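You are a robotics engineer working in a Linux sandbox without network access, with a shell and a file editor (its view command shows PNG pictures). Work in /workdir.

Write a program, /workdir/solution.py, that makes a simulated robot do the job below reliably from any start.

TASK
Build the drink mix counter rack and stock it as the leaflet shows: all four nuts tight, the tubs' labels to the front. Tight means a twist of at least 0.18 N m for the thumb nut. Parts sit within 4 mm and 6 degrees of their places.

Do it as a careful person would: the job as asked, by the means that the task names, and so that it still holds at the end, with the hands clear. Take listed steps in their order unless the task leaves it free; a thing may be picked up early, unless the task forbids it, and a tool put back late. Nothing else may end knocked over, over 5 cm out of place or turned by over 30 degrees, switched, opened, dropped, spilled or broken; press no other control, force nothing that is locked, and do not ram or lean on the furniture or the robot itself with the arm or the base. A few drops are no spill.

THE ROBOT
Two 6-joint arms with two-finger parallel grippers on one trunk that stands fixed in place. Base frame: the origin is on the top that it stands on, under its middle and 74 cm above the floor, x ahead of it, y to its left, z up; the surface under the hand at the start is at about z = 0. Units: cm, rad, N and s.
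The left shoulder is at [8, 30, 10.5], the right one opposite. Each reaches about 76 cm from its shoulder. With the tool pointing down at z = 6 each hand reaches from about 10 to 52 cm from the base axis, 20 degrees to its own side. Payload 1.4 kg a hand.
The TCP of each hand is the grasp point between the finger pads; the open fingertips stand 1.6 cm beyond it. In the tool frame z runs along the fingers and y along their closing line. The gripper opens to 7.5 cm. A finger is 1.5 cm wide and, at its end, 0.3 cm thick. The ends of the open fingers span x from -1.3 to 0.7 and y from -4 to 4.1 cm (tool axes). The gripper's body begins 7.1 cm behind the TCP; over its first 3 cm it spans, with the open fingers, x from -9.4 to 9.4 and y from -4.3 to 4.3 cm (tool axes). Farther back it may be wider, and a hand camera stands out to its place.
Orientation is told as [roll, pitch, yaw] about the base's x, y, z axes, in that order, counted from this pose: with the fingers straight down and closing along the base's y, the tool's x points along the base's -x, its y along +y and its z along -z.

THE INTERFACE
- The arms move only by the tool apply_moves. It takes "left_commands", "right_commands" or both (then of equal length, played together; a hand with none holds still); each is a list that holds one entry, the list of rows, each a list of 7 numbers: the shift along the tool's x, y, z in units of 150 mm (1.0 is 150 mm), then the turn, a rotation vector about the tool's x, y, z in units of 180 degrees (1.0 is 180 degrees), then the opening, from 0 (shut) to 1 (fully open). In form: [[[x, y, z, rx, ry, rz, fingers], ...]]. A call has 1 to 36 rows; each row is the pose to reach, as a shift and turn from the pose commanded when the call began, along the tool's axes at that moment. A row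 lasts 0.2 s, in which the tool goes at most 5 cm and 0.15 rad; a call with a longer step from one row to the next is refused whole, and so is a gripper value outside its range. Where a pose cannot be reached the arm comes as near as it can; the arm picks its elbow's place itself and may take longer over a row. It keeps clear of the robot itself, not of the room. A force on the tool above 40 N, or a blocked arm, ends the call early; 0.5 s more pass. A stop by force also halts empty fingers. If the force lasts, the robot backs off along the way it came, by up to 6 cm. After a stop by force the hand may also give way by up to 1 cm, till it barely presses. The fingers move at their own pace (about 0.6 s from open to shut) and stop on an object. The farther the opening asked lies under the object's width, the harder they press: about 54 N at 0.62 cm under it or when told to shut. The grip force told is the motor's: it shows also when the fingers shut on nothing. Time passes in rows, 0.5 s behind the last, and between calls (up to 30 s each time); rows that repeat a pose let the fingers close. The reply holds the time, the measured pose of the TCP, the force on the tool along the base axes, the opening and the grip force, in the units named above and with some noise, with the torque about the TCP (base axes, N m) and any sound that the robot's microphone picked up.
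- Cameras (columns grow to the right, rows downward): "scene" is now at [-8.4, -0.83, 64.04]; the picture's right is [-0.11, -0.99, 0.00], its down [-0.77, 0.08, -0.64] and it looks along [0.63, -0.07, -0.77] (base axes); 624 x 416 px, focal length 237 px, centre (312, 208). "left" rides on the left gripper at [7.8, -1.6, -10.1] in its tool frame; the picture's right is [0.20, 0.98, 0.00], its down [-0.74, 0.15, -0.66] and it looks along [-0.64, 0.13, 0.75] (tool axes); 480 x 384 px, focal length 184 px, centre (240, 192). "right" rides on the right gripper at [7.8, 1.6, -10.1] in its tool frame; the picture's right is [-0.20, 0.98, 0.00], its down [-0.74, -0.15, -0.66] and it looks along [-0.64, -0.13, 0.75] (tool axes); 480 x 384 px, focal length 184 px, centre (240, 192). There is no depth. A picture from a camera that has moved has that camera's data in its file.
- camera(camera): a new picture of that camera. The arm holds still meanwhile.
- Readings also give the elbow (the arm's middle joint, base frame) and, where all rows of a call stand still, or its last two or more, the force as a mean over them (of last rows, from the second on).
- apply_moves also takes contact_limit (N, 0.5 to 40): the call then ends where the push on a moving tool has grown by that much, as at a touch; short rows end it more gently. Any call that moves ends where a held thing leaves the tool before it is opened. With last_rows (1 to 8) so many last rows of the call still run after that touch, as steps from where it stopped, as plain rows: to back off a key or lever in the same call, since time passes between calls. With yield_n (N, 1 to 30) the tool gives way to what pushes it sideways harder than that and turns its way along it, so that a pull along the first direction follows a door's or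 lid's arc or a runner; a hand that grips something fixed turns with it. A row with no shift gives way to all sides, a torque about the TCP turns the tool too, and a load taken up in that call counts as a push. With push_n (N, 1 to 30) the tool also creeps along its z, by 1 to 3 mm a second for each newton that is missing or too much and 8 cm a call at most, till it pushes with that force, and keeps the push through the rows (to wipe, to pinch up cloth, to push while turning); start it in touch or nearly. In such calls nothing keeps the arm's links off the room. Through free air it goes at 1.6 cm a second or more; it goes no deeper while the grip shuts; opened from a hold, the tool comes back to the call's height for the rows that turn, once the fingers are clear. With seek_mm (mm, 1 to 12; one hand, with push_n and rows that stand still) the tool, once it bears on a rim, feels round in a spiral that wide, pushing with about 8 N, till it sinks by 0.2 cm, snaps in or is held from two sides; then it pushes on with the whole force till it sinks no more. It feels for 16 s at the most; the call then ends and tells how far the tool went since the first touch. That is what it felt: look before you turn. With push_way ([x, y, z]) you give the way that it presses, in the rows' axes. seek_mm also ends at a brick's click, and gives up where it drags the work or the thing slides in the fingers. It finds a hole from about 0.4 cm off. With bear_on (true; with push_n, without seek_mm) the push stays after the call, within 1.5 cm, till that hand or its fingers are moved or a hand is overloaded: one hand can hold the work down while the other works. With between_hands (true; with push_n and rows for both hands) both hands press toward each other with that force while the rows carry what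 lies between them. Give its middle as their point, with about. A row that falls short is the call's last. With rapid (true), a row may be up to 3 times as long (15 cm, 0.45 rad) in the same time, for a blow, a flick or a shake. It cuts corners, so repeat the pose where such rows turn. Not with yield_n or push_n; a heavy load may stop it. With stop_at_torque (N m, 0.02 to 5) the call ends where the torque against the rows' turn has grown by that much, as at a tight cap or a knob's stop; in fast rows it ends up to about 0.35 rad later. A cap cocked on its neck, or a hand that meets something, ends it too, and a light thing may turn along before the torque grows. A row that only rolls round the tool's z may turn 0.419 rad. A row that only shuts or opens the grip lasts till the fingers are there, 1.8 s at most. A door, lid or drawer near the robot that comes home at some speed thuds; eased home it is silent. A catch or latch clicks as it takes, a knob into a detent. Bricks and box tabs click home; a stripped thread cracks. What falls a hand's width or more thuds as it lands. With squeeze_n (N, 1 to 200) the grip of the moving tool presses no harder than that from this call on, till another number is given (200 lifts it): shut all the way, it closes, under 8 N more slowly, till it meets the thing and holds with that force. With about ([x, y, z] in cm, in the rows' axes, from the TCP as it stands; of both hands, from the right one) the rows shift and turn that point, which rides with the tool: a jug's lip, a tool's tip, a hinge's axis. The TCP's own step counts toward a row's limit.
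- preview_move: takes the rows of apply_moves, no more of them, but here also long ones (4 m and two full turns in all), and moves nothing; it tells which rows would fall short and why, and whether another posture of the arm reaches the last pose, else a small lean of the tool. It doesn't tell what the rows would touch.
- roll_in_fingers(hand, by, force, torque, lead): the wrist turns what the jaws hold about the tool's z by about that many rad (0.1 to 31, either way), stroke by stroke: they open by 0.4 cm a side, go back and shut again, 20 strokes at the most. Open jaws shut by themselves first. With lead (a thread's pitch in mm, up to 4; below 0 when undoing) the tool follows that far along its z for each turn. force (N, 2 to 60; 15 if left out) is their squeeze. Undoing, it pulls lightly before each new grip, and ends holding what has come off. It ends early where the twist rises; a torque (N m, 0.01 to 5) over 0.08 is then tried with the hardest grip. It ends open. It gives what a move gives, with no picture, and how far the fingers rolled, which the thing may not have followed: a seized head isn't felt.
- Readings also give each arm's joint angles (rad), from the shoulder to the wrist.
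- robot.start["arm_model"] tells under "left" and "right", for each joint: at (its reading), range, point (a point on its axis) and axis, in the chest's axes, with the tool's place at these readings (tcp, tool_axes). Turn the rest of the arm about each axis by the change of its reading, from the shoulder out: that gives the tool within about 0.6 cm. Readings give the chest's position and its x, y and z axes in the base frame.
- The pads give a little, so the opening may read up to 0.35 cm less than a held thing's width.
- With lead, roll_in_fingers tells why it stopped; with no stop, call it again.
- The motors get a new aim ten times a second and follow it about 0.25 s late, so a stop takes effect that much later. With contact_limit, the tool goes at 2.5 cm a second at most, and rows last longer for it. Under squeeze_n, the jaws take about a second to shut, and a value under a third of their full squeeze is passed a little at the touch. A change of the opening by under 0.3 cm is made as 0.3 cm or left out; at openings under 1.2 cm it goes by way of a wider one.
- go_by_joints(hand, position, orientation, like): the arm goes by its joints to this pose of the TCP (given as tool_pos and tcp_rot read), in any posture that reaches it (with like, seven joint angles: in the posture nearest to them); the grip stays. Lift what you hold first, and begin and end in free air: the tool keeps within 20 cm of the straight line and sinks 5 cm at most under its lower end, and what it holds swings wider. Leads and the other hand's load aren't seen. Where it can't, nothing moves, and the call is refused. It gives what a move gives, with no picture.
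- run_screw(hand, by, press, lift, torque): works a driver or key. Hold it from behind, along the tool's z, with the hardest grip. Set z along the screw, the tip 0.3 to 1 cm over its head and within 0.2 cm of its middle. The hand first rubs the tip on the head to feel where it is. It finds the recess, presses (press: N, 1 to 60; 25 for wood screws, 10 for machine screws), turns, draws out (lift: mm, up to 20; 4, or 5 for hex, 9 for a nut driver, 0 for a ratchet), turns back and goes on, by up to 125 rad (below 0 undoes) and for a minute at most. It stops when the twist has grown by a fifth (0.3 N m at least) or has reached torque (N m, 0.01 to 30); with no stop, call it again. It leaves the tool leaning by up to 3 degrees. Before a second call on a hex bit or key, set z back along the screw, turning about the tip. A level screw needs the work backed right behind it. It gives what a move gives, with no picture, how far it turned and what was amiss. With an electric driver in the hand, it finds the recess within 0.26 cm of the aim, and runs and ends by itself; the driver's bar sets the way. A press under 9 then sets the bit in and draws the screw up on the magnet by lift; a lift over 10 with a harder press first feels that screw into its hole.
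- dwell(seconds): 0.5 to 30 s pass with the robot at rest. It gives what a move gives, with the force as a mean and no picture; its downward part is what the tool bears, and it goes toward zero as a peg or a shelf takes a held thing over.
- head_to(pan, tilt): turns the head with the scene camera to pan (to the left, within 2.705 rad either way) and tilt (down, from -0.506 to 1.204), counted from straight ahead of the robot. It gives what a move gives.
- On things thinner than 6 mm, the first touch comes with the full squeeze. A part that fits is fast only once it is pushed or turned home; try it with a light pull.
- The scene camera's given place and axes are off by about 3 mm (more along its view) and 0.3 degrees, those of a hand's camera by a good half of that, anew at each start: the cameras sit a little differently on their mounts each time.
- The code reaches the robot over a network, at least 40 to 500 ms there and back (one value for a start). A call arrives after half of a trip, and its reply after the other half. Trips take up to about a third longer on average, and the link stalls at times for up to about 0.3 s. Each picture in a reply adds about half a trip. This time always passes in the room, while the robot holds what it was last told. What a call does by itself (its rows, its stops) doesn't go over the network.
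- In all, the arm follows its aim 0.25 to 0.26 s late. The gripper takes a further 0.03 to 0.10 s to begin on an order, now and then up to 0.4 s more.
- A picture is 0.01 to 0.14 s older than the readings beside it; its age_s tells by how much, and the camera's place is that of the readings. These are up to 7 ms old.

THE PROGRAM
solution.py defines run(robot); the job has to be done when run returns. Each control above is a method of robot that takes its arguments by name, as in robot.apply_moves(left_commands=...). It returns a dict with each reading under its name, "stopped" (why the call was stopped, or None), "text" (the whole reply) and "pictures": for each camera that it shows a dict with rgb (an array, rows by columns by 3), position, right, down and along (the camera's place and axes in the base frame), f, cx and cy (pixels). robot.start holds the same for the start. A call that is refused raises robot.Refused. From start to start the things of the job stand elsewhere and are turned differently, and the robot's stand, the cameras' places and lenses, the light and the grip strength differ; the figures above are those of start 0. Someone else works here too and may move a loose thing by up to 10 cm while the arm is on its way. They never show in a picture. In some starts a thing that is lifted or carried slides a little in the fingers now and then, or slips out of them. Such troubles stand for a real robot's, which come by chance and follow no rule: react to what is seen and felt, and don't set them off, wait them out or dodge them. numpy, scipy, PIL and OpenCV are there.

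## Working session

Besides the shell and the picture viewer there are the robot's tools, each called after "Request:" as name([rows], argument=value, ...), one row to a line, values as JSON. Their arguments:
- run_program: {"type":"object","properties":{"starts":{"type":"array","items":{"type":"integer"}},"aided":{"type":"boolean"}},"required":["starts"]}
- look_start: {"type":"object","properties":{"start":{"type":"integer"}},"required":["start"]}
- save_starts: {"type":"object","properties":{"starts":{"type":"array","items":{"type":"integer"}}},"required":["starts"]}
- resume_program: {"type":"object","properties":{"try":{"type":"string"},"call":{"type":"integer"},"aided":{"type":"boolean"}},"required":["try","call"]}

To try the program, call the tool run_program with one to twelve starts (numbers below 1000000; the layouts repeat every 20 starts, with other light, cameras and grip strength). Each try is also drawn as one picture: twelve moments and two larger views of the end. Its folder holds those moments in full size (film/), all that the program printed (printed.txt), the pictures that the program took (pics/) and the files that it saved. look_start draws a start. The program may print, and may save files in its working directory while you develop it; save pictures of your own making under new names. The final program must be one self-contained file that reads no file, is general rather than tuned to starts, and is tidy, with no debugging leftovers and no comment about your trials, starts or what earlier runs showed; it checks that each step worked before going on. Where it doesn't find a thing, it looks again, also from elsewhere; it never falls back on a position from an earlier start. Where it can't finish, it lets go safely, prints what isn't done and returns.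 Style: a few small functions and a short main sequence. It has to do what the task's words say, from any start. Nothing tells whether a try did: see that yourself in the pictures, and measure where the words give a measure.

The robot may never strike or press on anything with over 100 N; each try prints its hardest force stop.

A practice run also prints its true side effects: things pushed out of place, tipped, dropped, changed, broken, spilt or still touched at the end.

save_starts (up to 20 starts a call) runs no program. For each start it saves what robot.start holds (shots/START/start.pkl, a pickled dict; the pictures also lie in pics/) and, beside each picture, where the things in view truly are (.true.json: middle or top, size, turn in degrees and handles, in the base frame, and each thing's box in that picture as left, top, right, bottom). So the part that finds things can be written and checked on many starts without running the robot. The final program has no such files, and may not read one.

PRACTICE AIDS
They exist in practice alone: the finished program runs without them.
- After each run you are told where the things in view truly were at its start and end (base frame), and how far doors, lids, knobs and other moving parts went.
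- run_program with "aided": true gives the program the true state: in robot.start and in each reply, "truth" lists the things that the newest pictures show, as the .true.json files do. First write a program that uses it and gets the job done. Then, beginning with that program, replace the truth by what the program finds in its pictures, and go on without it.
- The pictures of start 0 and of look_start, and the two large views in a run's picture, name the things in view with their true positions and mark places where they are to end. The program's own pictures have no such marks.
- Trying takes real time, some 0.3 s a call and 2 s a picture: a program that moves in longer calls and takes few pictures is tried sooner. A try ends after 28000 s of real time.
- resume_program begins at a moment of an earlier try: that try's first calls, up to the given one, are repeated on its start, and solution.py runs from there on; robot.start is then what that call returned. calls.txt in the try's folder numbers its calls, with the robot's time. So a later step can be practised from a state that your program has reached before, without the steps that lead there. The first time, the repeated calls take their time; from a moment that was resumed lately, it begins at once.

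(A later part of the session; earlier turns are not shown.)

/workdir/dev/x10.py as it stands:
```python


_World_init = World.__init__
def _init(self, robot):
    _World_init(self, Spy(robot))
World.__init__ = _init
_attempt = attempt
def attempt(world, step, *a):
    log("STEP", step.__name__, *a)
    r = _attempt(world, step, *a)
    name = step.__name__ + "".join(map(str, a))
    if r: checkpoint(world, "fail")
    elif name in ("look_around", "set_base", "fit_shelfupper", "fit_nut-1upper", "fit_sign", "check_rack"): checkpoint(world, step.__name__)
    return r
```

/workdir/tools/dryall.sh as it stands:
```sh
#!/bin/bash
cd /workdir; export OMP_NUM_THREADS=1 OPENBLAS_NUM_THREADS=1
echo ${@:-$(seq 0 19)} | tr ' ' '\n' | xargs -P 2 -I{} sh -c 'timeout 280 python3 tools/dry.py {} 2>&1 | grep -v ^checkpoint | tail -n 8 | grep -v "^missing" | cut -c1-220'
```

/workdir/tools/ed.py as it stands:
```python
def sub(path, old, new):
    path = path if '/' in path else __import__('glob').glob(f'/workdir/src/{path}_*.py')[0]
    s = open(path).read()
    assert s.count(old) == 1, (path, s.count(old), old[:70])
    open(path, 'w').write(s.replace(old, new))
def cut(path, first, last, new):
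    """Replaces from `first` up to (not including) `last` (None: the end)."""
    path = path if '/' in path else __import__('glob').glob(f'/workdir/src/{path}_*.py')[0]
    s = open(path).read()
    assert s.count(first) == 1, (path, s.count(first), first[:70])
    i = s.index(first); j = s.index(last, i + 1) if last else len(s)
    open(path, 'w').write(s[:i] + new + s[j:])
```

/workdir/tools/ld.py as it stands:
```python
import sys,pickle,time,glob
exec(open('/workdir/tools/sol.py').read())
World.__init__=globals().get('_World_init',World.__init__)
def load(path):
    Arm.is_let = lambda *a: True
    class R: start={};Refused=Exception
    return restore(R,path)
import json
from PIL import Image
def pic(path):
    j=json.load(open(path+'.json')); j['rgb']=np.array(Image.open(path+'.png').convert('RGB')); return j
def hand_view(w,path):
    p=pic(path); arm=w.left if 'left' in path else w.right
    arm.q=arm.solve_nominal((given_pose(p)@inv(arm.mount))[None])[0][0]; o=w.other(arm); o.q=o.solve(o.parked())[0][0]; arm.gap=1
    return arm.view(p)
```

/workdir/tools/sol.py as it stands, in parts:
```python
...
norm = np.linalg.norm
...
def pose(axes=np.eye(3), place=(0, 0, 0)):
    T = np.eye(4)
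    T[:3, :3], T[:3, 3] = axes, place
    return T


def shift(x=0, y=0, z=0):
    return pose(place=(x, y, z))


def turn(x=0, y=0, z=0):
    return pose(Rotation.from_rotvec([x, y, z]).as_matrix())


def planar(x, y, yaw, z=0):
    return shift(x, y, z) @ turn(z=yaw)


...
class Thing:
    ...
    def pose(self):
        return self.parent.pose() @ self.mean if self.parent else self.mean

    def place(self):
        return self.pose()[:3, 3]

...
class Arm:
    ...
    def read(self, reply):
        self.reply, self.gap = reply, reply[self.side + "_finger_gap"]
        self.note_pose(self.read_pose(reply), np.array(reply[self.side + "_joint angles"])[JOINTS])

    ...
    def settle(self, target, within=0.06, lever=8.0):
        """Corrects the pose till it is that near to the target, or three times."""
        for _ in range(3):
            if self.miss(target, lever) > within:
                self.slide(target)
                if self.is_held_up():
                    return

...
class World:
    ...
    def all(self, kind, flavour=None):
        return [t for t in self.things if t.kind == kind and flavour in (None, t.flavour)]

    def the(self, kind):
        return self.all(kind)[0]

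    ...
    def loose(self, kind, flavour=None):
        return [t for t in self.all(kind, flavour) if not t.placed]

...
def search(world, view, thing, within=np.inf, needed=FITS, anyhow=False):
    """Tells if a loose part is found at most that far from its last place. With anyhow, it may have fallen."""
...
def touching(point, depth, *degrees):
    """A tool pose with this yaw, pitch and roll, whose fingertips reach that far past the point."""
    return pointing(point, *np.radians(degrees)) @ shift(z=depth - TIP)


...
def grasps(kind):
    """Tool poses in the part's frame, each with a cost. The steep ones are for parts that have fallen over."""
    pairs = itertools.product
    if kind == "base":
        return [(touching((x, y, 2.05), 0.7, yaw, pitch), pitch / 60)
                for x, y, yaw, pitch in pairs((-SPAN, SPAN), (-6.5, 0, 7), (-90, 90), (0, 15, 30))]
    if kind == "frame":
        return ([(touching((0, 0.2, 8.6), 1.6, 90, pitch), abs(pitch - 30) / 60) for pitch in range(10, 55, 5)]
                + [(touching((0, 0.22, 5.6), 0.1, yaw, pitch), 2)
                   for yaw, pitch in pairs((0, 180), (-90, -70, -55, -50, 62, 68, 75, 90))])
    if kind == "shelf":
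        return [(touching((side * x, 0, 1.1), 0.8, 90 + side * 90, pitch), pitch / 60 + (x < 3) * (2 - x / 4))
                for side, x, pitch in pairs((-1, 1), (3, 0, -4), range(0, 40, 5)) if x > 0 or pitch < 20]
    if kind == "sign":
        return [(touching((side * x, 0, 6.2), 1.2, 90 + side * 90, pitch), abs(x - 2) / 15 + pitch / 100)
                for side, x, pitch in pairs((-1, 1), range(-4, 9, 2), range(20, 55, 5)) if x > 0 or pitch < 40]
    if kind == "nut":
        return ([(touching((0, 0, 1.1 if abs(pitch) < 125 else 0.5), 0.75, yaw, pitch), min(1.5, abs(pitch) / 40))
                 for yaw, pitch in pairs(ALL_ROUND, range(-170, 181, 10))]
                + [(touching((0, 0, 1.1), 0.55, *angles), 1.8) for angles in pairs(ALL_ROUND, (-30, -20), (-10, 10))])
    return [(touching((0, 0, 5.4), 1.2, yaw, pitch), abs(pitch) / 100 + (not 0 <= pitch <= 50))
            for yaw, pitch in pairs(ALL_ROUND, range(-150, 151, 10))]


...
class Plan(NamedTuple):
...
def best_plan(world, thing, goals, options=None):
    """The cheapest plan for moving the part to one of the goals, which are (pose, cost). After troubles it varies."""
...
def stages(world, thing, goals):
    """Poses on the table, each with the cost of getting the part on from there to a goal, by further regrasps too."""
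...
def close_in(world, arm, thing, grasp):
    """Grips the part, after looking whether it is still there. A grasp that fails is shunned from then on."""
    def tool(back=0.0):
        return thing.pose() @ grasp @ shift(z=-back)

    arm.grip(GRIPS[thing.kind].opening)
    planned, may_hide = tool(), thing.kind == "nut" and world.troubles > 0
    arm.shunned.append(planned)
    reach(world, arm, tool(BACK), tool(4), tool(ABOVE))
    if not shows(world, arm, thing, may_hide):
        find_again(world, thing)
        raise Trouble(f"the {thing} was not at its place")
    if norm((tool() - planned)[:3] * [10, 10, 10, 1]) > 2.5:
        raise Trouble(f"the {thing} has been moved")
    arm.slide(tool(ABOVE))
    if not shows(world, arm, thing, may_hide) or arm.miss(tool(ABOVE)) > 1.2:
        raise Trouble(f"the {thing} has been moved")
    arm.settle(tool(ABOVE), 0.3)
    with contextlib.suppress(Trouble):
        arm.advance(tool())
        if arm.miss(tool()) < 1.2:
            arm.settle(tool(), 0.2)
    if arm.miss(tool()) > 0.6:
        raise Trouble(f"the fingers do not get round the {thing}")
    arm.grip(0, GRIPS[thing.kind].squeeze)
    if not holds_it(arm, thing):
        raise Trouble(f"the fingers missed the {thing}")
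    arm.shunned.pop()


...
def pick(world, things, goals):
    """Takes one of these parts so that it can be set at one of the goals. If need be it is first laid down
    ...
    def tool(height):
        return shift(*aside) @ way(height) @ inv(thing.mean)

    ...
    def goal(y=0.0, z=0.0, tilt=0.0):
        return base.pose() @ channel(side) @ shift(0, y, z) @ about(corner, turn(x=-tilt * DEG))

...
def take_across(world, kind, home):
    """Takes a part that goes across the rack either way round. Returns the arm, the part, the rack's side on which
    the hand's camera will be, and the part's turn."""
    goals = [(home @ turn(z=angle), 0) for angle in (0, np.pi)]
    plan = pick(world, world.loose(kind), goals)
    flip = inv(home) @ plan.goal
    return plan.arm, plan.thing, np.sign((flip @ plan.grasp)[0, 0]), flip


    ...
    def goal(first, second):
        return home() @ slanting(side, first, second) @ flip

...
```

```bash
cd /workdir; awk -F'[][ ]+' '$2>=300 && $2<=322 || $2>=405 && $2<=414' runs/051_start5011/moves.txt | cut -c1-175 | tr -s ' ' | sed 's/dq\[[^]]*\]//'; echo; awk -F'[][ ]+' '$2>=528 && $2<=548 || $2>=636 && $2<=643' runs/051_start5007/moves.txt | cut -c1-175 | tr -s ' '| sed 's/dq\[[^]]*\]//'; awk -F'[][ ]+' '$2>=300 && $2<=322 || $2>=405 && $2<=414' runs/051_start5011/dev.txt | grep " o[0-9]" | cut -c1-80
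```

```text
[300 577s] r n1 at[ 41.94 -34.04 4.28] tilt0.7 cmd-meas[-0.23 0.22 -0.26]  F[0.3, 0.6, 0.7] T[-0.01, 0.0, 0.0] gap3.74 
[301 578s] r n1 at[ 42.46 -34.27 4.49] tilt0.7 cmd-meas[0.15 0.14 0.42]  F[-0.9, -0.9, -1.6] T[0.01, -0.01, -0.02] gap3.74 
[302 579s] r n1 at[ 42.06 -34. 4.59] tilt0.4 cmd-meas[-0.22 0.29 -0.06]  F[2.1, 0.7, -0.3] T[-0.01, -0.01, 0.01] gap3.74 
[303 581s] r n7 at[ 42.29 -34.15 2.02] tilt0.8 cmd-meas[-0.34 0.15 -0.57]  F[1.7, -0.3, 0.5] T[0.03, 0.02, 0.03] gap3.74 
[304 582s] r n1 at[ 42.21 -34.11 1.94] tilt0.5 cmd-meas[-0.27 0.11 -0.49]  F[-1.5, -0.1, 1.1] T[-0.04, -0.07, -0.02] gap2.46 200 
[305 584s] r n4 at[ 42.39 -34.11 4.02] tilt0.7 cmd-meas[ 0.02 -0. 0.92]  F[0.7, -1.1, -1.7] T[0.03, 0.0, 0.06] gap2.46 
[307 591s] r n22 at[ 16.5 -17.34 15.31] tilt19.1 cmd-meas[0.25 0.37 0.09]  F[-0.2, -0.4, -2.2] T[-0.04, 0.05, -0.02] gap2.46 
[308 596s] r n21 at[ 14.42 -13.54 10.99] tilt0.6 cmd-meas[ 0.17 0.12 -0.03]  F[0.5, -1.6, -1.6] T[-0.01, 0.01, -0.02] gap2.46 
[310 598s] r n3 at[ 14.36 -13.51 8.82] tilt0.9 cmd-meas[ 0.01 -0.12 -0.25]  F[0.3, 2.0, 1.5] T[-0.04, 0.0, -0.04] gap2.46 
[312 599s] r n1 at[ 14.46 -13.55 8.76] tilt0.6 cmd-meas[ 0.1 -0.22 -0.38]  F[-1.3, -0.4, 0.2] T[-0.02, 0.06, -0.01] gap2.46 
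[313 601s] r n4 at[ 14.43 -13.52 8.15] tilt0.9 cmd-meas[-0.01 -0.18 -1.06]  F[0.5, 2.3, 9.4] T[0.04, 0.0, 0.01] gap2.46 
[315 602s] r n2 at[ 14.4 -13.61 8.74] tilt1.3 cmd-meas[0.09 0.14 0.25]  F[-0.7, -0.3, -0.1] T[0.0, 0.0, -0.03] gap2.46 
[316 603s] r n1 at[ 14.48 -13.6 8.95] tilt1.1 cmd-meas[0.08 0.12 0.13]  F[-0.3, -0.8, -2.3] T[0.01, -0.02, 0.0] gap2.46 
[318 605s] r n1 at[ 14.52 -13.56 8.75] tilt0.9 cmd-meas[-0.06 -0.17 -0.36]  F[0.7, -0.3, 1.8] T[-0.04, 0.04, 0.02] gap2.46 
[319 606s] r n4 at[ 14.46 -13.58 8.16] tilt0.8 cmd-meas[-0.24 -0.05 -1.06]  F[0.3, 2.0, 9.6] T[0.04, 0.02, 0.01] gap2.46 
[321 608s] r n2 at[ 14.45 -13.57 8.69] tilt1.1 cmd-meas[-0.17 0.12 0.28]  F[-0.1, 0.3, -0.2] T[0.01, -0.04, -0.03] gap2.46 
[322 609s] r n1 at[ 14.5 -13.54 8.99] tilt0.7 cmd-meas[0.02 0.07 0.11]  F[-1.4, -1.5, -1.9] T[0.05, 0.03, -0.02] gap2.46 
[405 705s] r n18 at[ 34.85 -10.3 17.41] tilt23.6 cmd-meas[-0.36 -0.14 -0.04]  F[1.3, 0.7, 0.8] T[-0.01, -0.06, 0.03] gap2.3 
[406 710s] r n17 at[ 14.55 -13.47 10.79] tilt0.7 cmd-meas[ 0.09 -0.27 -0.27]  F[-0.5, 0.2, 0.8] T[-0.01, 0.01, -0.03] gap2.3 
[408 711s] r n2 at[ 14.41 -13.61 8.89] tilt0.1 cmd-meas[ 0. -0.1 -0.3]  F[0.1, 1.1, 0.4] T[-0.05, -0.02, -0.04] gap2.3 
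[410 712s] r n1 at[ 14.56 -13.62 8.69] tilt0.5 cmd-meas[-0.07 -0.13 -0.33]  F[0.8, -0.5, 0.8] T[0.0, 0.04, 0.02] gap2.3 
[411 713s] r n1 at[ 14.42 -13.57 8.68] tilt0.1 cmd-meas[-0.14 -0.02 -0.14]  F[0.3, 0.4, 1.1] T[-0.05, -0.02, -0.06] gap2.3 
[412 715s] r n4 at[ 14.49 -13.54 7.55] tilt0.3 cmd-meas[-0.08 -0.2 -0.44]  F[1.2, 0.1, 2.1] T[-0.06, 0.31, -0.03] gap2.3 
[414 717s] r n1 at[ 14.51 -13.7 7.37] tilt0.4 cmd-meas[-0.1 -0.07 -0.26]  F[0.4, -0.5, 0.8] T[0.02, 0.04, 0.02] gap3.23 200 

[528 1028s] r n7 at[ 42.05 -38.09 1.86] tilt0.4 cmd-meas[-0.17 -0.25 -0.38]  F[-1.3, 1.4, -0.7] T[0.02, 0.02, 0.0] gap3.76 
[529 1028s] r n1 at[ 42.17 -37.99 1.89] tilt0.2 cmd-meas[-0.06 0.24 0.11]  F[-0.2, 0.2, -0.5] T[-0.06, -0.02, -0.02] gap3.76 
[530 1029s] r n1 at[ 42.17 -37.95 1.88] tilt0.3 cmd-meas[-0.03 0.37 0.07]  F[-1.4, 0.9, 0.6] T[0.01, 0.04, -0.04] gap2.46 200 
[531 1031s] r n4 at[ 42.19 -37.95 3.87] tilt0.7 cmd-meas[0.23 0.25 0.95]  F[0.1, -0.1, -1.2] T[-0.06, 0.01, 0.03] gap2.46 
[533 1037s] r n25 at[ 21.16 -20.79 16.03] tilt9.8 cmd-meas[-0.02 0.16 0.22]  F[-0.2, -1.0, -2.2] T[0.04, -0.01, 0.03] gap2.46 
[534 1044s] r n25 at[ 22.57 -13.69 16.17] tilt1.0 cmd-meas[ 0.07 0.28 -0.02]  F[-0.3, 0.6, -0.6] T[-0.01, -0.02, -0.02] gap2.46 
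[536 1045s] r n1 at[ 22.7 -13.65 15.57] tilt0.9 cmd-meas[-0.1 -0.06 -0.05]  F[1.0, 1.9, 0.8] T[-0.05, -0.04, 0.02] gap2.46 
[538 1046s] r n1 at[ 22.76 -13.75 15.41] tilt0.9 cmd-meas[-0.08 -0.07 -0.15]  F[-0.6, 1.4, 0.7] T[-0.04, 0.01, 0.02] gap2.46 
[539 1048s] r n4 at[ 22.76 -13.76 14.76] tilt1.6 cmd-meas[-0.08 -0.08 -0.71]  F[0.9, 2.3, 5.3] T[0.0, 0.07, 0.01] gap2.46 
[541 1049s] r n2 at[ 22.78 -13.82 15.12] tilt1.7 cmd-meas[-0.02 0.11 0.13]  F[-0.5, -0.7, -1.6] T[0.01, -0.03, -0.01] gap2.46 
[542 1050s] r n1 at[ 22.91 -13.78 15.71] tilt1.1 cmd-meas[-0.03 0.09 -0. ]  F[-1.3, -1.8, -2.4] T[0.06, 0.01, -0.03] gap2.46 
[544 1051s] r n1 at[ 22.67 -13.75 15.31] tilt1.0 cmd-meas[-0.27 -0.03 -0.26]  F[0.6, 0.7, 0.3] T[-0.02, -0.05, 0.04] gap2.46 
[545 1052s] r n1 at[ 22.8 -13.72 15.49] tilt0.7 cmd-meas[0.19 0.04 0.31]  F[0.8, -0.1, -2.2] T[0.01, 0.05, 0.04] gap2.46 
[546 1054s] r n4 at[ 22.73 -13.73 14.74] tilt1.4 cmd-meas[-0.02 -0.11 -0.62]  F[1.2, 1.2, 6.3] T[0.02, 0.03, -0.02] gap2.46 
[548 1055s] r n2 at[ 22.77 -13.67 15.08] tilt1.3 cmd-meas[ 0.03 -0.04 0.18]  F[-1.8, -0.9, -2.2] T[-0.04, -0.08, -0.02] gap2.46 
[636 1162s] r n1 at[ 22.71 -13.74 15.72] tilt1.5 cmd-meas[-0.08 -0.03 -0.12]  F[0.9, 2.3, 1.8] T[-0.02, 0.02, -0.05] gap2.33 
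[638 1163s] r n1 at[ 22.8 -13.81 15.38] tilt0.5 cmd-meas[-0. 0.05 -0.36]  F[0.3, -0.3, 1.7] T[0.02, 0.03, 0.03] gap2.33 
[639 1164s] r n1 at[ 22.65 -13.78 15.42] tilt1.4 cmd-meas[ 0.01 0.02 -0.05]  F[0.2, 0.7, -1.6] T[-0.09, -0.03, 0.01] gap2.33 
[640 1165s] r n1 at[ 22.81 -13.74 15.35] tilt1.0 cmd-meas[ 0.18 -0.09 0.05]  F[-1.6, -1.1, -1.7] T[0.05, -0.03, 0.02] gap2.33 
[641 1166s] r n4 at[ 22.71 -13.59 14.16] tilt1.6 cmd-meas[-0.1 -0.11 -0.03]  F[1.8, 0.9, -1.2] T[-0.17, 0.2, -0.02] gap2.33 
[643 1168s] r n1 at[ 22.69 -13.62 14.16] tilt1.5 cmd-meas[-0.08 -0.09 -0.03]  F[0.8, 0.3, -0.2] T[0.02, 0.01, 0.02] gap3.23 200 
[306 584s]   o102 right d0.02,0.05 fit 137/137 nut:28:0.93 
[309 596s]   o103 right d0.02,0.06 fit 580/580 nut:28:0.86 
[311 598s]   o104 right d0.01,0.07 fit 502/502 nut:28:0.82 
[314 601s]   o105 right d0.02,0.02 fit 463/463 nut:28:0.89 
[317 603s]   o106 right d0.01,0.05 fit 508/508 nut:28:0.86 
[320 606s]   o107 right d0.02,0.04 fit 463/463 nut:28:0.89 
[407 710s]   o131 right d0.04,0.30 fit 570/570 nut:28:1.00 
[409 711s]   o132 right d0.01,0.07 fit 500/500 nut:28:0.82 
[413 715s]   o133 right d0.02,0.08 fit 428/428 nut:28:0.96 
```

```bash
cd /workdir; cat > tools/t85.py <<'E'
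import glob,re
rows=[]
for d in sorted(glob.glob('/workdir/runs/04[89]_*')+glob.glob('/workdir/runs/05[01]_*')):
    try: L=open(d+'/dev.txt').read().split('\n'); M=open(d+'/moves.txt').read().split('\n')
    except: continue
    gaps={int(m[1:].split()[0]):float(re.search(r'gap([\d.]+)',m).group(1)) for m in M if m}
    i=0
    for i,l in enumerate(L):
        if re.search(r'\] enter \w+ nut',l):
            c=int(l[1:].split()[0]); n=0; z=[];tl=[]
            for m in L[i+1:]:
                if 'down ' in m: n+=1; z.append(float(re.search(r'down\s+\[([^\]]*)\]',m).group(1).split()[2]))
                t=re.search(r'nut\[[^\]]*\] y-?\d+ t([\d.]+)/(\d+)',m)
                if t: tl.append(int(t.group(2)))
                if 'let_go' in m or 'TROUBLE' in m: break
            g=gaps[min(k for k in gaps if k>c)]
            rows.append((g,n,d[-13:],l.split()[3],z[:3],tl[:2],tl[-1:]))
import collections
for lo,hi in ((0,2.36),(2.36,2.43),(2.43,3)):
    print(lo,hi,sorted(collections.Counter(r[1] for r in rows if lo<=r[0]<hi).items()))
for r in rows:
    if r[1]>=4: print(r)
E
python3 tools/t85.py
```

```text
0 2.36 [(1, 37), (2, 8), (3, 2), (4, 3), (7, 1), (8, 3)]
2.36 2.43 [(1, 20), (2, 3), (3, 2), (4, 2), (5, 2), (7, 1), (8, 2)]
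2.43 3 [(1, 53), (2, 11), (3, 4), (4, 4), (5, 3), (6, 2), (7, 1), (10, 3)]
(2.34, 8, '/048_start200', 'left', [-0.3, -0.38, -0.4], [0, 1], [2])
(2.32, 4, '/048_start201', 'right', [-0.31, -0.34, -0.38], [1, 1], [0])
(2.48, 4, '/048_start201', 'right', [-0.31, -0.35, -0.35], [1, 1], [0])
(2.42, 8, '/048_start201', 'left', [-0.28, -0.28, -0.3], [0, 1], [3])
(2.36, 4, '/048_start203', 'left', [-0.32, -0.35, -0.36], [1, 2], [2])
(2.33, 8, '/048_start216', 'left', [-0.45, -0.48, -0.52], [1, 1], [1])
(2.48, 6, '/048_start216', 'left', [-0.42, -0.47, -0.48], [1, 1], [1])
(2.43, 4, '/048_start216', 'right', [-0.12, -0.43, -0.12], [1, 1], [0])
(2.44, 5, '/048_start216', 'left', [-0.18, -0.2, -0.19], [1, 2], [0])
(2.3, 4, '/049_start301', 'left', [-0.22, -0.24, -0.23], [0, 1], [1])
(2.41, 4, '/049_start304', 'right', [-0.33, -0.33, -0.36], [1, 1], [1])
(2.46, 5, '/049_start304', 'left', [-0.31, -0.34, -0.34], [0, 1], [1])
(2.41, 7, '/049_start306', 'left', [-0.32, -0.26, -0.27], [2, 2], [4])
(2.5, 10, '/049_start314', 'right', [-0.18, -0.18, -0.29], [31, 31], [31])
(2.48, 4, '/049_start314', 'right', [-0.2, -0.23, -0.27], [1, 1], [1])
(2.31, 7, '/049_start317', 'right', [-0.36, -0.37, -0.35], [1, 2], [1])
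(2.43, 4, '/049_start318', 'right', [-0.23, -0.22, -0.24], [0, 1], [0])
(2.46, 7, '/049_start319', 'left', [-0.15, -0.16, -0.15], [0, 1], [0])
(2.48, 6, '050_start2105', 'left', [-0.41, -0.46, -0.44], [8, 10], [11])
(2.38, 5, '050_start2105', 'left', [0.05, 0.03, 0.04], [6, 6], [0])
(2.33, 8, '051_start5001', 'right', [-0.04, -0.15, -0.07], [], [])
(2.42, 8, '051_start5005', 'left', [-0.24, -0.24, -0.26], [], [])
(2.48, 5, '051_start5006', 'left', [-0.33, -0.36, -0.36], [], [])
(2.42, 5, '051_start5007', 'left', [-0.33, -0.33, -0.35], [], [])
(2.46, 10, '051_start5007', 'right', [-0.3, -0.34, -0.35], [], [])
(2.31, 4, '051_start5009', 'left', [-0.49, -0.17, -0.23], [], [])
(2.46, 10, '051_start5011', 'right', [-0.23, -0.26, -0.26], [], [])
```

```bash
cd /workdir; python3 - <<'E'
exec(open('tools/ed.py').read())
sub('f','''        return [(touching((side * x, 0, 1.1), 0.8, 90 + side * 90, pitch), pitch / 60 + (x < 3) * (2 - x / 4))
                for side, x, pitch in pairs((-1, 1), (3, 0, -4), range(0, 40, 5)) if x > 0 or pitch < 20]
''','''        spots = [(3, range(0, 40, 5), 0), (0, range(0, 20, 5), 2), (-4, range(-20, 20, 5), 3), (-6.5, (-20, -10, 0), 4)]
        return [(touching((side * x, 0, 1.1), 0.8, 90 + side * 90, pitch), cost + abs(pitch) / 60)
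                for x, pitches, cost in spots for side, pitch in pairs((-1, 1), pitches)]
''')
sub('f','''            arm.settle(tool(), 0.2)
''','''            arm.settle(tool(), 0.35 if thing.kind == "tub" else 0.2)
''')
sub('h','''    goals = [(home @ turn(z=angle), 0) for angle in (0, np.pi)]
    plan = pick(world, world.loose(kind), goals)
''','''    plan = pick(world, world.loose(kind), [(home, 0), (home @ turn(z=np.pi), 0.8 * (kind == "sign"))])
''')
E
tools/build.sh dev/dev.py dev/x10.py; cat > tools/t86.py <<'E'
exec(open('/workdir/tools/ld.py').read())
w=load('/workdir/runs/051_start5008/state_set_base.pkl')
sh=min(w.all('shelf'),key=lambda t:norm(t.place()-[20.7,-34,0]))
ot=[t for t in w.all('shelf') if t is not sh][0]; ot.mean=planar(18,-7,-1.7,5)
goals=[(w.the('base').pose()@shift(0,2.9,14)@turn(z=a),0) for a in (0,np.pi)]
p=best_plan(w,sh,goals); print(p.cost)
p=best_plan(w,sh,stages(w,sh,goals)); print(p.cost,p.goal[:3,3],p.grasp.round(2))
E
python3 tools/t86.py;  SEED=4 timeout 500 tools/dryall.sh 3 8; tools/build.sh dev/dev.py dev/x10.py dev/x11.py
```

```text
inf
7.188704157341473 [ 26.   -33.98   0.  ] [[-1.    0.   -0.09  4.07]
 [ 0.    1.    0.    0.  ]
 [ 0.09  0.   -1.    1.9 ]
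 [ 0.    0.    0.    1.  ]]
8 cpu 65 rows 927s [24. -7.] -101 semmmmD 60 7.0 2.3 0 True fr fr sh sh nu:0/80 nu:0/95 nu:0/50 nu:0/45 si st st st st st st ch wi
3 cpu 86 rows 939s [20. -3.] -90 semmmD 60 8.0 3.1 0 True fr fr sh sh nu:0/80 nu:0/95 nu:0/50 nu:0/60 si st st st st st st ch wi
```

Request:
run_program(starts=[2120,2130,2133,2121,2124,2126,2127,2129], aided=true)

```text
start 2120: the program ran to its end; ended at 1187 s after 661 calls; force stops 0; side effects: cr nut11 is still touched; picture: runs/052_start2120/film.png
truly, at the start (base frame, cm): counter rack base middle [30.5, -19.2, 1.3], turned -87.0 degrees; side frame middle [42.7, 11.4, 10.7], turned -98.0 degrees; side frame middle [42.0, 6.2, 10.7], turned -98.0 degrees; header sign middle [43.4, 16.5, 4.6], turned -8.0 degrees; small shelf middle [33.6, -38.0, 0.9], turned 0.0 degrees; orange drink mix tub middle [45.5, -4.6, 3.1], turned -54.0 degrees; orange drink mix tub middle [49.0, -29.0, 3.1], turned -50.0 degrees; orange drink mix tub middle [50.5, -36.5, 3.1], turned -105.0 degrees; small shelf middle [31.1, -46.7, 0.9], turned 4.0 degrees; lemon drink mix tub middle [48.9, -13.2, 3.1], turned -133.0 degrees; lemon drink mix tub middle [49.7, -20.4, 3.1], turned -77.0 degrees; lemon drink mix tub middle [49.5, -49.1, 3.1], turned 76.0 degrees; thumb nut middle [17.5, 16.0, 0.8], turned -64.0 degrees; thumb nut middle [26.5, 8.9, 0.8], turned -77.0 degrees; thumb nut middle [18.0, 2.3, 0.8], turned -60.0 degrees; thumb nut middle [28.7, -2.2, 0.8], turned -77.0 degrees
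truly, at the end (base frame, cm): counter rack base middle [19.0, -0.1, 1.3], turned -90.0 degrees; side frame middle [19.2, 10.6, 10.7], turned -90.0 degrees; side frame middle [19.4, -10.8, 10.7], turned -90.0 degrees; header sign middle [43.4, 16.5, 4.6], turned -8.0 degrees; small shelf middle [14.5, -0.1, 5.5], turned 90.0 degrees; orange drink mix tub middle [45.5, -4.6, 3.1], turned -54.0 degrees; orange drink mix tub middle [49.0, -29.0, 3.1], turned -50.0 degrees; orange drink mix tub middle [50.5, -36.5, 3.1], turned -105.0 degrees; small shelf middle [21.9, -0.2, 12.1], turned 90.0 degrees; lemon drink mix tub middle [48.9, -13.2, 3.1], turned -133.0 degrees; lemon drink mix tub middle [49.7, -20.4, 3.1], turned -77.0 degrees; lemon drink mix tub middle [49.5, -49.1, 3.1], turned 76.0 degrees; thumb nut middle [14.4, 10.6, 6.3], turned 158.0 degrees; thumb nut middle [22.0, -10.8, 12.9], turned 29.0 degrees; thumb nut middle [14.6, -10.8, 6.3], turned -69.0 degrees; thumb nut middle [20.3, 10.6, 15.0], turned 42.0 degrees
ase 184 398.2
checkpoint fit_shelf 359 685.1
A trouble in set_nut: the left arm was stopped on its way: the held thing left the tool (on purpose).
A trouble in set_nut: the nut does not sit right.
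A trouble in set_nut: the nut does not sit right.
A trouble in set_nut: neither hand can take the nut to its place.
A trouble in set_nut: the nut does not go in.
A trouble in set_nut: neither hand can take the nut to its place.
A trouble in set_nut: neither hand can take the nut to its place.
A trouble in set_nut: neither hand can take the nut to its place.
A trouble in set_nut: neither hand can take the nut to its place.
A trouble in set_nut: neither hand can take the nut to its place.
A trouble in set_nut: neither hand can take the nut to its place.
A trouble in set_nut: neither hand can take the nut to its place.
A trouble in set_nut: neither hand can take the nut to its place.
A trouble in set_nut: neither hand can take the nut to its place.
A trouble in set_nut: neither hand can take the nut to its place.
A trouble in set_nut: neither hand can take the nut to its place.
A trouble in set_nut: neither hand can take the nut to its place.
A trouble in set_nut: neither hand can take the nut to its place.
A trouble in set_nut: neither hand can take the nut to its place.
checkpoint fail 661 1187.2
Stopped, as neither hand can take the nut to its place. Not done: the upper left nut.
A trouble in withdraw: neither hand can take the nut to its place.
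A trouble in withdraw: neither hand can take the nut to its place.
A trouble in withdraw: neither hand can take the nut to its place.
A trouble in withdraw: neither hand can take the nut to its place.
A trouble in withdraw: neither hand can take the nut to its place.
A trouble in withdraw: neither hand can take the nut to its place.
A trouble in withdraw: neither hand can take the nut to its place.
A trouble in withdraw: neither hand can take the nut to its place.
A trouble in withdraw: neither hand can take the nut to its place.
A trouble in withdraw: neither hand can take the nut to its place.
A trouble in withdraw: neither hand can take the nut to its place.
A trouble in withdraw: neither hand can take the nut to its place.
A trouble in withdraw: neither hand can take the nut to its place.
A trouble in withdraw: neither hand can take the nut to its place.
A trouble in withdraw: neither hand can take the nut to its place.
checkpoint fail 661 1187.2
The hands are not clear, as neither hand can take the nut to its place.

start 2130: the program ran to its end; ended at 1087 s after 504 calls; force stops 0; side effects: none; picture: runs/052_start2130/film.png
truly, at the start (base frame, cm): counter rack base middle [25.3, 13.8, 1.3], turned 9.0 degrees; side frame middle [40.9, 41.8, 10.7], turned -98.0 degrees; side frame middle [40.2, 36.6, 10.7], turned -98.0 degrees; header sign middle [41.6, 47.0, 4.6], turned -8.0 degrees; small shelf middle [19.7, -6.0, 0.9], turned 5.0 degrees; orange drink mix tub middle [47.5, 26.6, 3.1], turned -77.0 degrees; orange drink mix tub middle [42.1, -4.4, 3.1], turned -5.0 degrees; orange drink mix tub middle [50.4, -5.2, 3.1], turned -110.0 degrees; small shelf middle [32.1, -15.8, 0.9], turned -1.0 degrees; lemon drink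 mix tub middle [50.3, 17.9, 3.1], turned -144.0 degrees; lemon drink mix tub middle [50.4, 5.3, 3.1], turned -53.0 degrees; lemon drink mix tub middle [57.1, -13.5, 3.1], turned -29.0 degrees; thumb nut middle [16.8, 42.1, 0.8], turned -58.0 degrees; thumb nut middle [21.9, 38.0, 0.8], turned -121.0 degrees; thumb nut middle [27.1, 36.9, 0.8], turned 77.0 degrees; thumb nut middle [26.3, 30.1, 0.8], turned -107.0 degrees
truly, at the end (base frame, cm): counter rack base middle [20.6, 2.8, 1.3], turned -89.0 degrees; side frame middle [20.7, 13.4, 10.7], turned -89.0 degrees; side frame middle [21.0, -8.0, 10.7], turned -89.0 degrees; header sign middle [41.6, 46.9, 4.6], turned -8.0 degrees; small shelf middle [16.0, 2.6, 5.5], turned 91.0 degrees; orange drink mix tub middle [47.5, 26.6, 3.1], turned -77.0 degrees; orange drink mix tub middle [42.1, -4.4, 3.1], turned -5.0 degrees; orange drink mix tub middle [50.4, -5.2, 3.1], turned -110.0 degrees; small shelf middle [23.5, 2.7, 12.1], turned 91.0 degrees; lemon drink mix tub middle [50.3, 17.9, 3.1], turned -144.0 degrees; lemon drink mix tub middle [50.4, 5.3, 3.1], turned -53.0 degrees; lemon drink mix tub middle [57.1, -13.5, 3.1], turned -29.0 degrees; thumb nut middle [23.6, -7.9, 12.9], turned 122.0 degrees; thumb nut middle [16.2, -8.0, 6.3], turned 59.0 degrees; thumb nut middle [15.9, 13.4, 6.3], turned -178.0 degrees; thumb nut middle [23.3, 13.5, 12.9], turned -34.0 degrees
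checkpoint look_around 53 156.5
checkpoint set_base 139 319.1
checkpoint fit_shelf 291 583.0
A trouble in set_nut: the left arm was stopped on its way: the held thing left the tool (on purpose).
A trouble in set_nut: the left arm was stopped on its way: the held thing left the tool (on purpose).
A trouble in set_nut: the left arm was stopped on its way: the held thing left the tool (on purpose).

start 2133: the program ran to its end; ended at 2041 s after 924 calls; force stops 0; side effects: none; picture: runs/052_start2133/film.png
truly, at the start (base frame, cm): counter rack base middle [23.9, 3.2, 1.3], turned 7.0 degrees; side frame middle [41.9, 30.8, 10.7], turned -98.0 degrees; side frame middle [41.1, 25.6, 10.7], turned -98.0 degrees; header sign middle [42.6, 35.9, 4.6], turned -8.0 degrees; small shelf middle [18.6, -14.7, 0.9], turned -10.0 degrees; orange drink mix tub middle [45.9, 14.4, 3.1], turned -80.0 degrees; orange drink mix tub middle [41.4, -15.1, 3.1], turned -95.0 degrees; orange drink mix tub middle [50.6, -13.6, 3.1], turned -94.0 degrees; small shelf middle [27.2, -27.7, 0.9], turned -12.0 degrees; lemon drink mix tub middle [49.2, 6.3, 3.1], turned -134.0 degrees; lemon drink mix tub middle [48.4, -4.5, 3.1], turned -69.0 degrees; lemon drink mix tub middle [49.7, -23.9, 3.1], turned -26.0 degrees; thumb nut middle [20.3, 35.6, 0.8], turned -101.0 degrees; thumb nut middle [16.8, 19.7, 0.8], turned -111.0 degrees; thumb nut middle [30.3, 18.9, 0.8], turned -77.0 degrees; thumb nut middle [24.1, 19.5, 0.8], turned -77.0 degrees
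truly, at the end (base frame, cm): counter rack base middle [21.2, 3.3, 1.3], turned -88.0 degrees; side frame middle [21.1, 14.0, 10.7], turned -88.0 degrees; side frame middle [21.8, -7.4, 10.7], turned -88.0 degrees; header sign middle [42.6, 35.9, 4.6], turned -8.0 degrees; small shelf middle [24.0, 3.3, 12.1], turned 92.0 degrees; orange drink mix tub middle [45.9, 14.4, 3.1], turned -80.0 degrees; orange drink mix tub middle [41.4, -15.1, 3.1], turned -95.0 degrees; orange drink mix tub middle [50.6, -13.6, 3.1], turned -94.0 degrees; small shelf middle [16.6, 3.1, 5.5], turned 92.0 degrees; lemon drink mix tub middle [49.2, 6.3, 3.1], turned -134.0 degrees; lemon drink mix tub middle [48.4, -4.5, 3.1], turned -69.0 degrees; lemon drink mix tub middle [49.7, -23.9, 3.1], turned -26.0 degrees; thumb nut middle [24.4, -7.3, 12.9], turned -156.0 degrees; thumb nut middle [16.3, 13.8, 6.3], turned 80.0 degrees; thumb nut middle [23.7, 14.0, 12.9], turned 126.0 degrees; thumb nut middle [17.0, -7.5, 6.3], turned -61.0 degrees
checkpoint look_around 38 125.7
A trouble in set_base: the left arm was stopped on its way: the held thing left the tool (on purpose).
A trouble in set_base: the nut is not to be found.
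A trouble in set_base: the nut is not to be found.
A trouble in set_base: the left arm was stopped on its way: the held thing left the tool (on purpose).
checkpoint set_base 377 987.9
checkpoint fit_shelf 552 1269.3
A trouble in set_nut: the left arm was stopped on its way: the held thing left the tool (on purpose).
A trouble in set_nut: the left arm was stopped on its way: stopped in row 17 (left hand): the held thing left the tool; the commanded pose is now the measured one.
A trouble in set_nut: the nut was not at its place.
A trouble in set_nut: the nut has been moved.
A trouble in set_nut: the nut has been moved.
A trouble in set_nut: the nut was not at its place.

start 2121: the program ran to its end; ended at 759 s after 398 calls; force stops 0; side effects: none; picture: runs/052_start2121/film.png
truly, at the start (base frame, cm): counter rack base middle [32.7, -8.0, 1.3], turned -90.0 degrees; side frame middle [40.7, 16.3, 10.7], turned -93.0 degrees; side frame middle [40.4, 11.1, 10.7], turned -93.0 degrees; header sign middle [41.0, 21.5, 4.6], turned -3.0 degrees; small shelf middle [30.5, -31.2, 0.9], turned 180.0 degrees; orange drink mix tub middle [47.9, 3.6, 3.1], turned -64.0 degrees; orange drink mix tub middle [49.4, -20.2, 3.1], turned -22.0 degrees; orange drink mix tub middle [50.4, -27.5, 3.1], turned -32.0 degrees; small shelf middle [31.8, -40.3, 0.9], turned 1.0 degrees; lemon drink mix tub middle [48.8, -4.5, 3.1], turned -130.0 degrees; lemon drink mix tub middle [48.6, -12.4, 3.1], turned -82.0 degrees; lemon drink mix tub middle [58.1, -32.2, 3.1], turned 16.0 degrees; thumb nut middle [11.8, 22.2, 0.8], turned -57.0 degrees; thumb nut middle [19.5, 21.7, 0.8], turned 104.0 degrees; thumb nut middle [26.6, 13.5, 0.8], turned -74.0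 degrees; thumb nut middle [11.2, -0.6, 0.8], turned -172.0 degrees
truly, at the end (base frame, cm): counter rack base middle [19.6, -4.4, 1.3], turned -101.0 degrees; side frame middle [21.9, 6.1, 10.7], turned -101.0 degrees; side frame middle [17.9, -14.9, 10.7], turned -100.0 degrees; header sign middle [41.0, 21.6, 4.6], turned -3.0 degrees; small shelf middle [15.2, -3.4, 5.5], turned -100.0 degrees; orange drink mix tub middle [47.9, 3.6, 3.1], turned -64.0 degrees; orange drink mix tub middle [49.4, -20.2, 3.1], turned -22.0 degrees; orange drink mix tub middle [50.4, -27.5, 3.1], turned -32.0 degrees; small shelf middle [22.5, -4.9, 12.1], turned 79.0 degrees; lemon drink mix tub middle [48.8, -4.5, 3.1], turned -130.0 degrees; lemon drink mix tub middle [48.6, -12.4, 3.1], turned -82.0 degrees; lemon drink mix tub middle [58.1, -32.2, 3.1], turned 16.0 degrees; thumb nut middle [24.4, 5.6, 12.9], turned 154.0 degrees; thumb nut middle [20.5, -15.4, 12.9], turned 45.0 degrees; thumb nut middle [17.2, 7.0, 6.3], turned 165.0 degrees; thumb nut middle [13.2, -14.0, 6.3], turned -126.0 degrees
checkpoint look_around 38 115.3
A trouble in set_base: the right arm was stopped on its way: the held thing left the tool (on purpose).
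A trouble in set_base: the right arm was stopped on its way: the held thing left the tool (on purpose).
A trouble in set_base: the right arm was stopped on its way: the held thing left the tool (on purpose).
checkpoint set_base 125 287.3
checkpoint fit_shelf 278 536.5

start 2124: the program ran to its end; ended at 1168 s after 486 calls; force stops 0; side effects: none; picture: runs/052_start2124/film.png
truly, at the start (base frame, cm): counter rack base middle [23.3, -13.6, 1.3], turned -88.0 degrees; side frame middle [36.3, 14.1, 10.7], turned -98.0 degrees; side frame middle [35.5, 8.9, 10.7], turned -98.0 degrees; header sign middle [37.0, 19.2, 4.6], turned -8.0 degrees; small shelf middle [26.0, -33.2, 0.9], turned -2.0 degrees; orange drink mix tub middle [41.9, 1.2, 3.1], turned -76.0 degrees; orange drink mix tub middle [43.3, -24.6, 3.1], turned -71.0 degrees; orange drink mix tub middle [43.0, -32.8, 3.1], turned -88.0 degrees; small shelf middle [28.8, -41.7, 0.9], turned -1.0 degrees; lemon drink mix tub middle [40.0, -9.3, 3.1], turned -128.0 degrees; lemon drink mix tub middle [46.5, -16.7, 3.1], turned -91.0 degrees; lemon drink mix tub middle [45.9, -42.7, 3.1], turned 150.0 degrees; thumb nut middle [14.2, 17.5, 0.8], turned -146.0 degrees; thumb nut middle [12.9, 8.7, 0.8], turned -61.0 degrees; thumb nut middle [21.1, 9.8, 0.8], turned -106.0 degrees; thumb nut middle [18.7, 2.6, 0.8], turned -77.0 degrees
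truly, at the end (base frame, cm): counter rack base middle [21.4, -5.7, 1.3], turned -98.0 degrees; side frame middle [23.2, 4.9, 10.7], turned -98.0 degrees; side frame middle [20.2, -16.3, 10.7], turned -98.0 degrees; header sign middle [37.0, 19.2, 4.6], turned -8.0 degrees; small shelf middle [16.8, -5.0, 5.5], turned 82.0 degrees; orange drink mix tub middle [41.9, 1.2, 3.1], turned -76.0 degrees; orange drink mix tub middle [43.3, -24.6, 3.1], turned -71.0 degrees; orange drink mix tub middle [43.0, -32.8, 3.1], turned -88.0 degrees; small shelf middle [24.1, -6.0, 12.1], turned 82.0 degrees; lemon drink mix tub middle [40.0, -9.3, 3.1], turned -128.0 degrees; lemon drink mix tub middle [46.5, -16.7, 3.1], turned -91.0 degrees; lemon drink mix tub middle [45.9, -42.7, 3.1], turned 150.0 degrees; thumb nut middle [18.4, 5.5, 6.3], turned -120.0 degrees; thumb nut middle [15.4, -15.6, 6.3], turned -37.0 degrees; thumb nut middle [25.7, 4.5, 12.9], turned 156.0 degrees; thumb nut middle [22.7, -16.7, 12.9], turned -143.0 degrees
checkpoint look_around 42 154.2
A trouble in set_base: the right arm was stopped on its way: the held thing left the tool (on purpose).
checkpoint set_base 173 451.0
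A trouble in fit_shelf: the shelf has been moved.
A trouble in fit_shelf: neither hand can take the shelf to its place.
checkpoint fit_shelf 334 821.8
A trouble in set_nut: the left arm was stopped on its way: the held thing left the tool (on purpose).

start 2126: the program ran to its end; ended at 882 s after 296 calls; force stops 0; side effects: none; picture: runs/052_start2126/film.png
truly, at the start (base frame, cm): counter rack base middle [33.3, 3.3, 1.3], turned -91.0 degrees; side frame middle [40.0, 30.6, 10.7], turned -99.0 degrees; side frame middle [39.2, 25.5, 10.7], turned -99.0 degrees; header sign middle [40.8, 35.8, 4.6], turned -9.0 degrees; small shelf middle [23.7, -14.7, 0.9], turned -4.0 degrees; orange drink mix tub middle [48.8, 15.3, 3.1], turned -55.0 degrees; orange drink mix tub middle [48.7, -9.1, 3.1], turned -21.0 degrees; orange drink mix tub middle [42.6, -20.1, 3.1], turned -88.0 degrees; small shelf middle [34.2, -29.1, 0.9], turned 6.0 degrees; lemon drink mix tub middle [49.5, 7.0, 3.1], turned -137.0 degrees; lemon drink mix tub middle [47.4, -0.2, 3.1], turned -81.0 degrees; lemon drink mix tub middle [55.7, -23.6, 3.1], turned -84.0 degrees; thumb nut middle [24.0, 39.2, 0.8], turned 31.0 degrees; thumb nut middle [12.8, 21.9, 0.8], turned -78.0 degrees; thumb nut middle [19.9, 12.9, 0.8], turned -62.0 degrees; thumb nut middle [13.3, 6.5, 0.8], turned 49.0 degrees
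truly, at the end (base frame, cm): counter rack base middle [33.3, 3.3, 1.3], turned -91.0 degrees; side frame middle [40.0, 30.6, 10.7], turned -99.0 degrees; side frame middle [39.2, 25.5, 10.7], turned -99.0 degrees; header sign middle [40.8, 35.8, 4.6], turned -9.0 degrees; small shelf middle [23.7, -14.7, 0.9], turned -3.0 degrees; orange drink mix tub middle [48.8, 15.3, 3.1], turned -55.0 degrees; orange drink mix tub middle [48.7, -9.1, 3.1], turned -21.0 degrees; orange drink mix tub middle [42.6, -20.1, 3.1], turned -88.0 degrees; small shelf middle [34.2, -29.1, 0.9], turned 6.0 degrees; lemon drink mix tub middle [49.5, 7.0, 3.1], turned -137.0 degrees; lemon drink mix tub middle [47.4, -0.2, 3.1], turned -81.0 degrees; lemon drink mix tub middle [55.7, -23.6, 3.1], turned -84.0 degrees; thumb nut middle [24.0, 39.2, 0.8], turned 31.0 degrees; thumb nut middle [12.8, 21.9, 0.8], turned -78.0 degrees; thumb nut middle [24.6, -15.9, 1.6], turned 20.0 degrees; thumb nut middle [27.6, -15.4, 1.3], turned -121.0 degrees
checkpoint look_around 40 117.8
A trouble in set_base: the right arm was stopped on its way: the held thing left the tool (on purpose).
A trouble in set_base: the nut is not to be found.
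A trouble in set_base: the nut was not at its place.
A trouble in set_base: the nut was not at its place.
A trouble in set_base: the right arm was stopped on its way: the held thing left the tool (on purpose).
A trouble in set_base: the left arm was stopped on its way: the held thing left the tool (on purpose).
A trouble in set_base: too long.
A trouble in set_base: too long.
A trouble in set_base: too long.
A trouble in set_base: too long.
A trouble in set_base: too long.
A trouble in set_base: too long.
A trouble in set_base: too long.
A trouble in set_base: too long.
A trouble in set_base: too long.
checkpoint fail 294 870.5
Stopped, as too long. Not done: setting the base, the right frame, the left frame, the lower shelf, the upper shelf, the lower right nut, the lower left nut, the upper right nut, the upper left nut.

start 2127: the program ran to its end; ended at 1587 s after 744 calls; force stops 1, the hardest at 40 N; side effects: none; picture: runs/052_start2127/film.png
truly, at the start (base frame, cm): counter rack base middle [28.5, -14.0, 1.3], turned -86.0 degrees; side frame middle [42.6, 10.2, 10.7], turned -91.0 degrees; side frame middle [42.5, 5.0, 10.7], turned -91.0 degrees; header sign middle [42.6, 15.4, 4.6], turned -1.0 degrees; small shelf middle [28.5, -32.5, 0.9], turned 2.0 degrees; orange drink mix tub middle [49.7, -1.5, 3.1], turned -66.0 degrees; orange drink mix tub middle [45.2, -24.1, 3.1], turned 2.0 degrees; orange drink mix tub middle [48.2, -32.5, 3.1], turned -12.0 degrees; small shelf middle [32.5, -43.1, 0.9], turned -7.0 degrees; lemon drink mix tub middle [44.6, -8.8, 3.1], turned 42.0 degrees; lemon drink mix tub middle [45.6, -16.7, 3.1], turned -60.0 degrees; lemon drink mix tub middle [56.6, -42.1, 3.1], turned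 64.0 degrees; thumb nut middle [34.5, 26.6, 0.8], turned 50.0 degrees; thumb nut middle [24.1, 14.9, 0.8], turned -101.0 degrees; thumb nut middle [18.4, 3.5, 0.8], turned -72.0 degrees; thumb nut middle [27.9, 2.3, 0.8], turned -78.0 degrees
truly, at the end (base frame, cm): counter rack base middle [20.8, -2.9, 1.3], turned -90.0 degrees; side frame middle [21.1, 7.9, 10.7], turned -90.0 degrees; side frame middle [21.2, -13.6, 10.7], turned -90.0 degrees; header sign middle [42.6, 15.4, 4.6], turned -1.0 degrees; small shelf middle [23.8, -2.9, 12.1], turned 90.0 degrees; orange drink mix tub middle [49.7, -1.5, 3.1], turned -66.0 degrees; orange drink mix tub middle [45.2, -24.1, 3.1], turned 2.0 degrees; orange drink mix tub middle [48.2, -32.5, 3.1], turned -12.0 degrees; small shelf middle [22.7, 19.1, 0.9], turned 20.0 degrees; lemon drink mix tub middle [44.6, -8.8, 3.1], turned 42.0 degrees; lemon drink mix tub middle [45.6, -16.7, 3.1], turned -60.0 degrees; lemon drink mix tub middle [56.6, -42.1, 3.1], turned 64.0 degrees; thumb nut middle [23.8, -13.5, 12.9], turned 130.0 degrees; thumb nut middle [23.7, 7.9, 12.9], turned -26.0 degrees; thumb nut middle [21.2, 19.6, 1.2], turned -92.0 degrees; thumb nut middle [16.3, 7.9, 6.3], turned 176.0 degrees
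checkpoint look_around 40 122.0
checkpoint set_base 110 245.9
checkpoint fit_shelf 278 509.7
A trouble in set_nut: the left arm was stopped on its way: the held thing left the tool (on purpose).
A trouble in set_nut: the left arm was stopped on its way: the held thing left the tool (on purpose).
A trouble in set_nut: the right arm was stopped on its way: the held thing left the tool (on purpose).
A trouble in set_nut: the nut has been moved.
A trouble in set_nut: the fingers do not get round the nut.
A trouble in set_nut: the nut does not go in.
A trouble in set_nut: the nut has been moved.
A trouble in set_nut: the nut has been moved.
A trouble in set_nut: the nut was not at its place.
A trouble in set_nut: the nut has been moved.
A trouble in set_nut: the fingers missed the nut.
A trouble in set_nut: the nut has been moved.
A trouble in set_nut: the nut has been moved.

start 2129: the program ran to its end; ended at 1116 s after 543 calls; force stops 0; side effects: none; picture: runs/052_start2129/film.png
truly, at the start (base frame, cm): counter rack base middle [28.6, -8.6, 1.3], turned -88.0 degrees; side frame middle [41.8, 16.3, 10.7], turned -92.0 degrees; side frame middle [41.6, 11.1, 10.7], turned -92.0 degrees; header sign middle [42.0, 21.5, 4.6], turned -2.0 degrees; small shelf middle [31.3, -27.0, 0.9], turned 0.0 degrees; orange drink mix tub middle [43.5, 4.3, 3.1], turned -48.0 degrees; orange drink mix tub middle [44.4, -18.6, 3.1], turned -43.0 degrees; orange drink mix tub middle [50.1, -26.3, 3.1], turned -102.0 degrees; small shelf middle [29.1, -37.0, 0.9], turned -2.0 degrees; lemon drink mix tub middle [48.7, -3.5, 3.1], turned 23.0 degrees; lemon drink mix tub middle [49.1, -10.6, 3.1], turned -73.0 degrees; lemon drink mix tub middle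 [48.4, -37.8, 3.1], turned -73.0 degrees; thumb nut middle [19.4, 18.0, 0.8], turned -83.0 degrees; thumb nut middle [14.6, 10.7, 0.8], turned -64.0 degrees; thumb nut middle [28.0, 12.7, 0.8], turned -79.0 degrees; thumb nut middle [19.9, 10.8, 0.8], turned -68.0 degrees
truly, at the end (base frame, cm): counter rack base middle [18.5, -0.3, 1.3], turned -91.0 degrees; side frame middle [18.9, 10.4, 10.7], turned -91.0 degrees; side frame middle [18.6, -10.9, 10.7], turned -91.0 degrees; header sign middle [42.0, 21.4, 4.6], turned -2.0 degrees; small shelf middle [21.4, -0.4, 12.1], turned 89.0 degrees; orange drink mix tub middle [43.5, 4.3, 3.1], turned -48.0 degrees; orange drink mix tub middle [44.4, -18.6, 3.1], turned -43.0 degrees; orange drink mix tub middle [50.1, -26.3, 3.1], turned -102.0 degrees; small shelf middle [14.1, -0.1, 5.5], turned 89.0 degrees; lemon drink mix tub middle [48.7, -3.5, 3.1], turned 23.0 degrees; lemon drink mix tub middle [49.1, -10.6, 3.1], turned -73.0 degrees; lemon drink mix tub middle [48.4, -37.8, 3.1], turned -73.0 degrees; thumb nut middle [14.1, 10.5, 6.3], turned 142.0 degrees; thumb nut middle [21.2, -11.0, 12.9], turned -116.0 degrees; thumb nut middle [13.8, -10.9, 6.3], turned -31.0 degrees; thumb nut middle [21.5, 10.4, 12.9], turned 84.0 degrees
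checkpoint look_around 40 130.0
A trouble in set_base: the nut was not at its place.
A trouble in set_base: the right arm was stopped on its way: the held thing left the tool (on purpose).
A trouble in set_base: the right arm was stopped on its way: the held thing left the tool (on purpose).
checkpoint set_base 194 458.1
checkpoint fit_shelf 379 789.1
A trouble in set_nut: the right arm was stopped on its way: the held thing left the tool (on purpose).
A trouble in set_nut: the nut has been moved.
```

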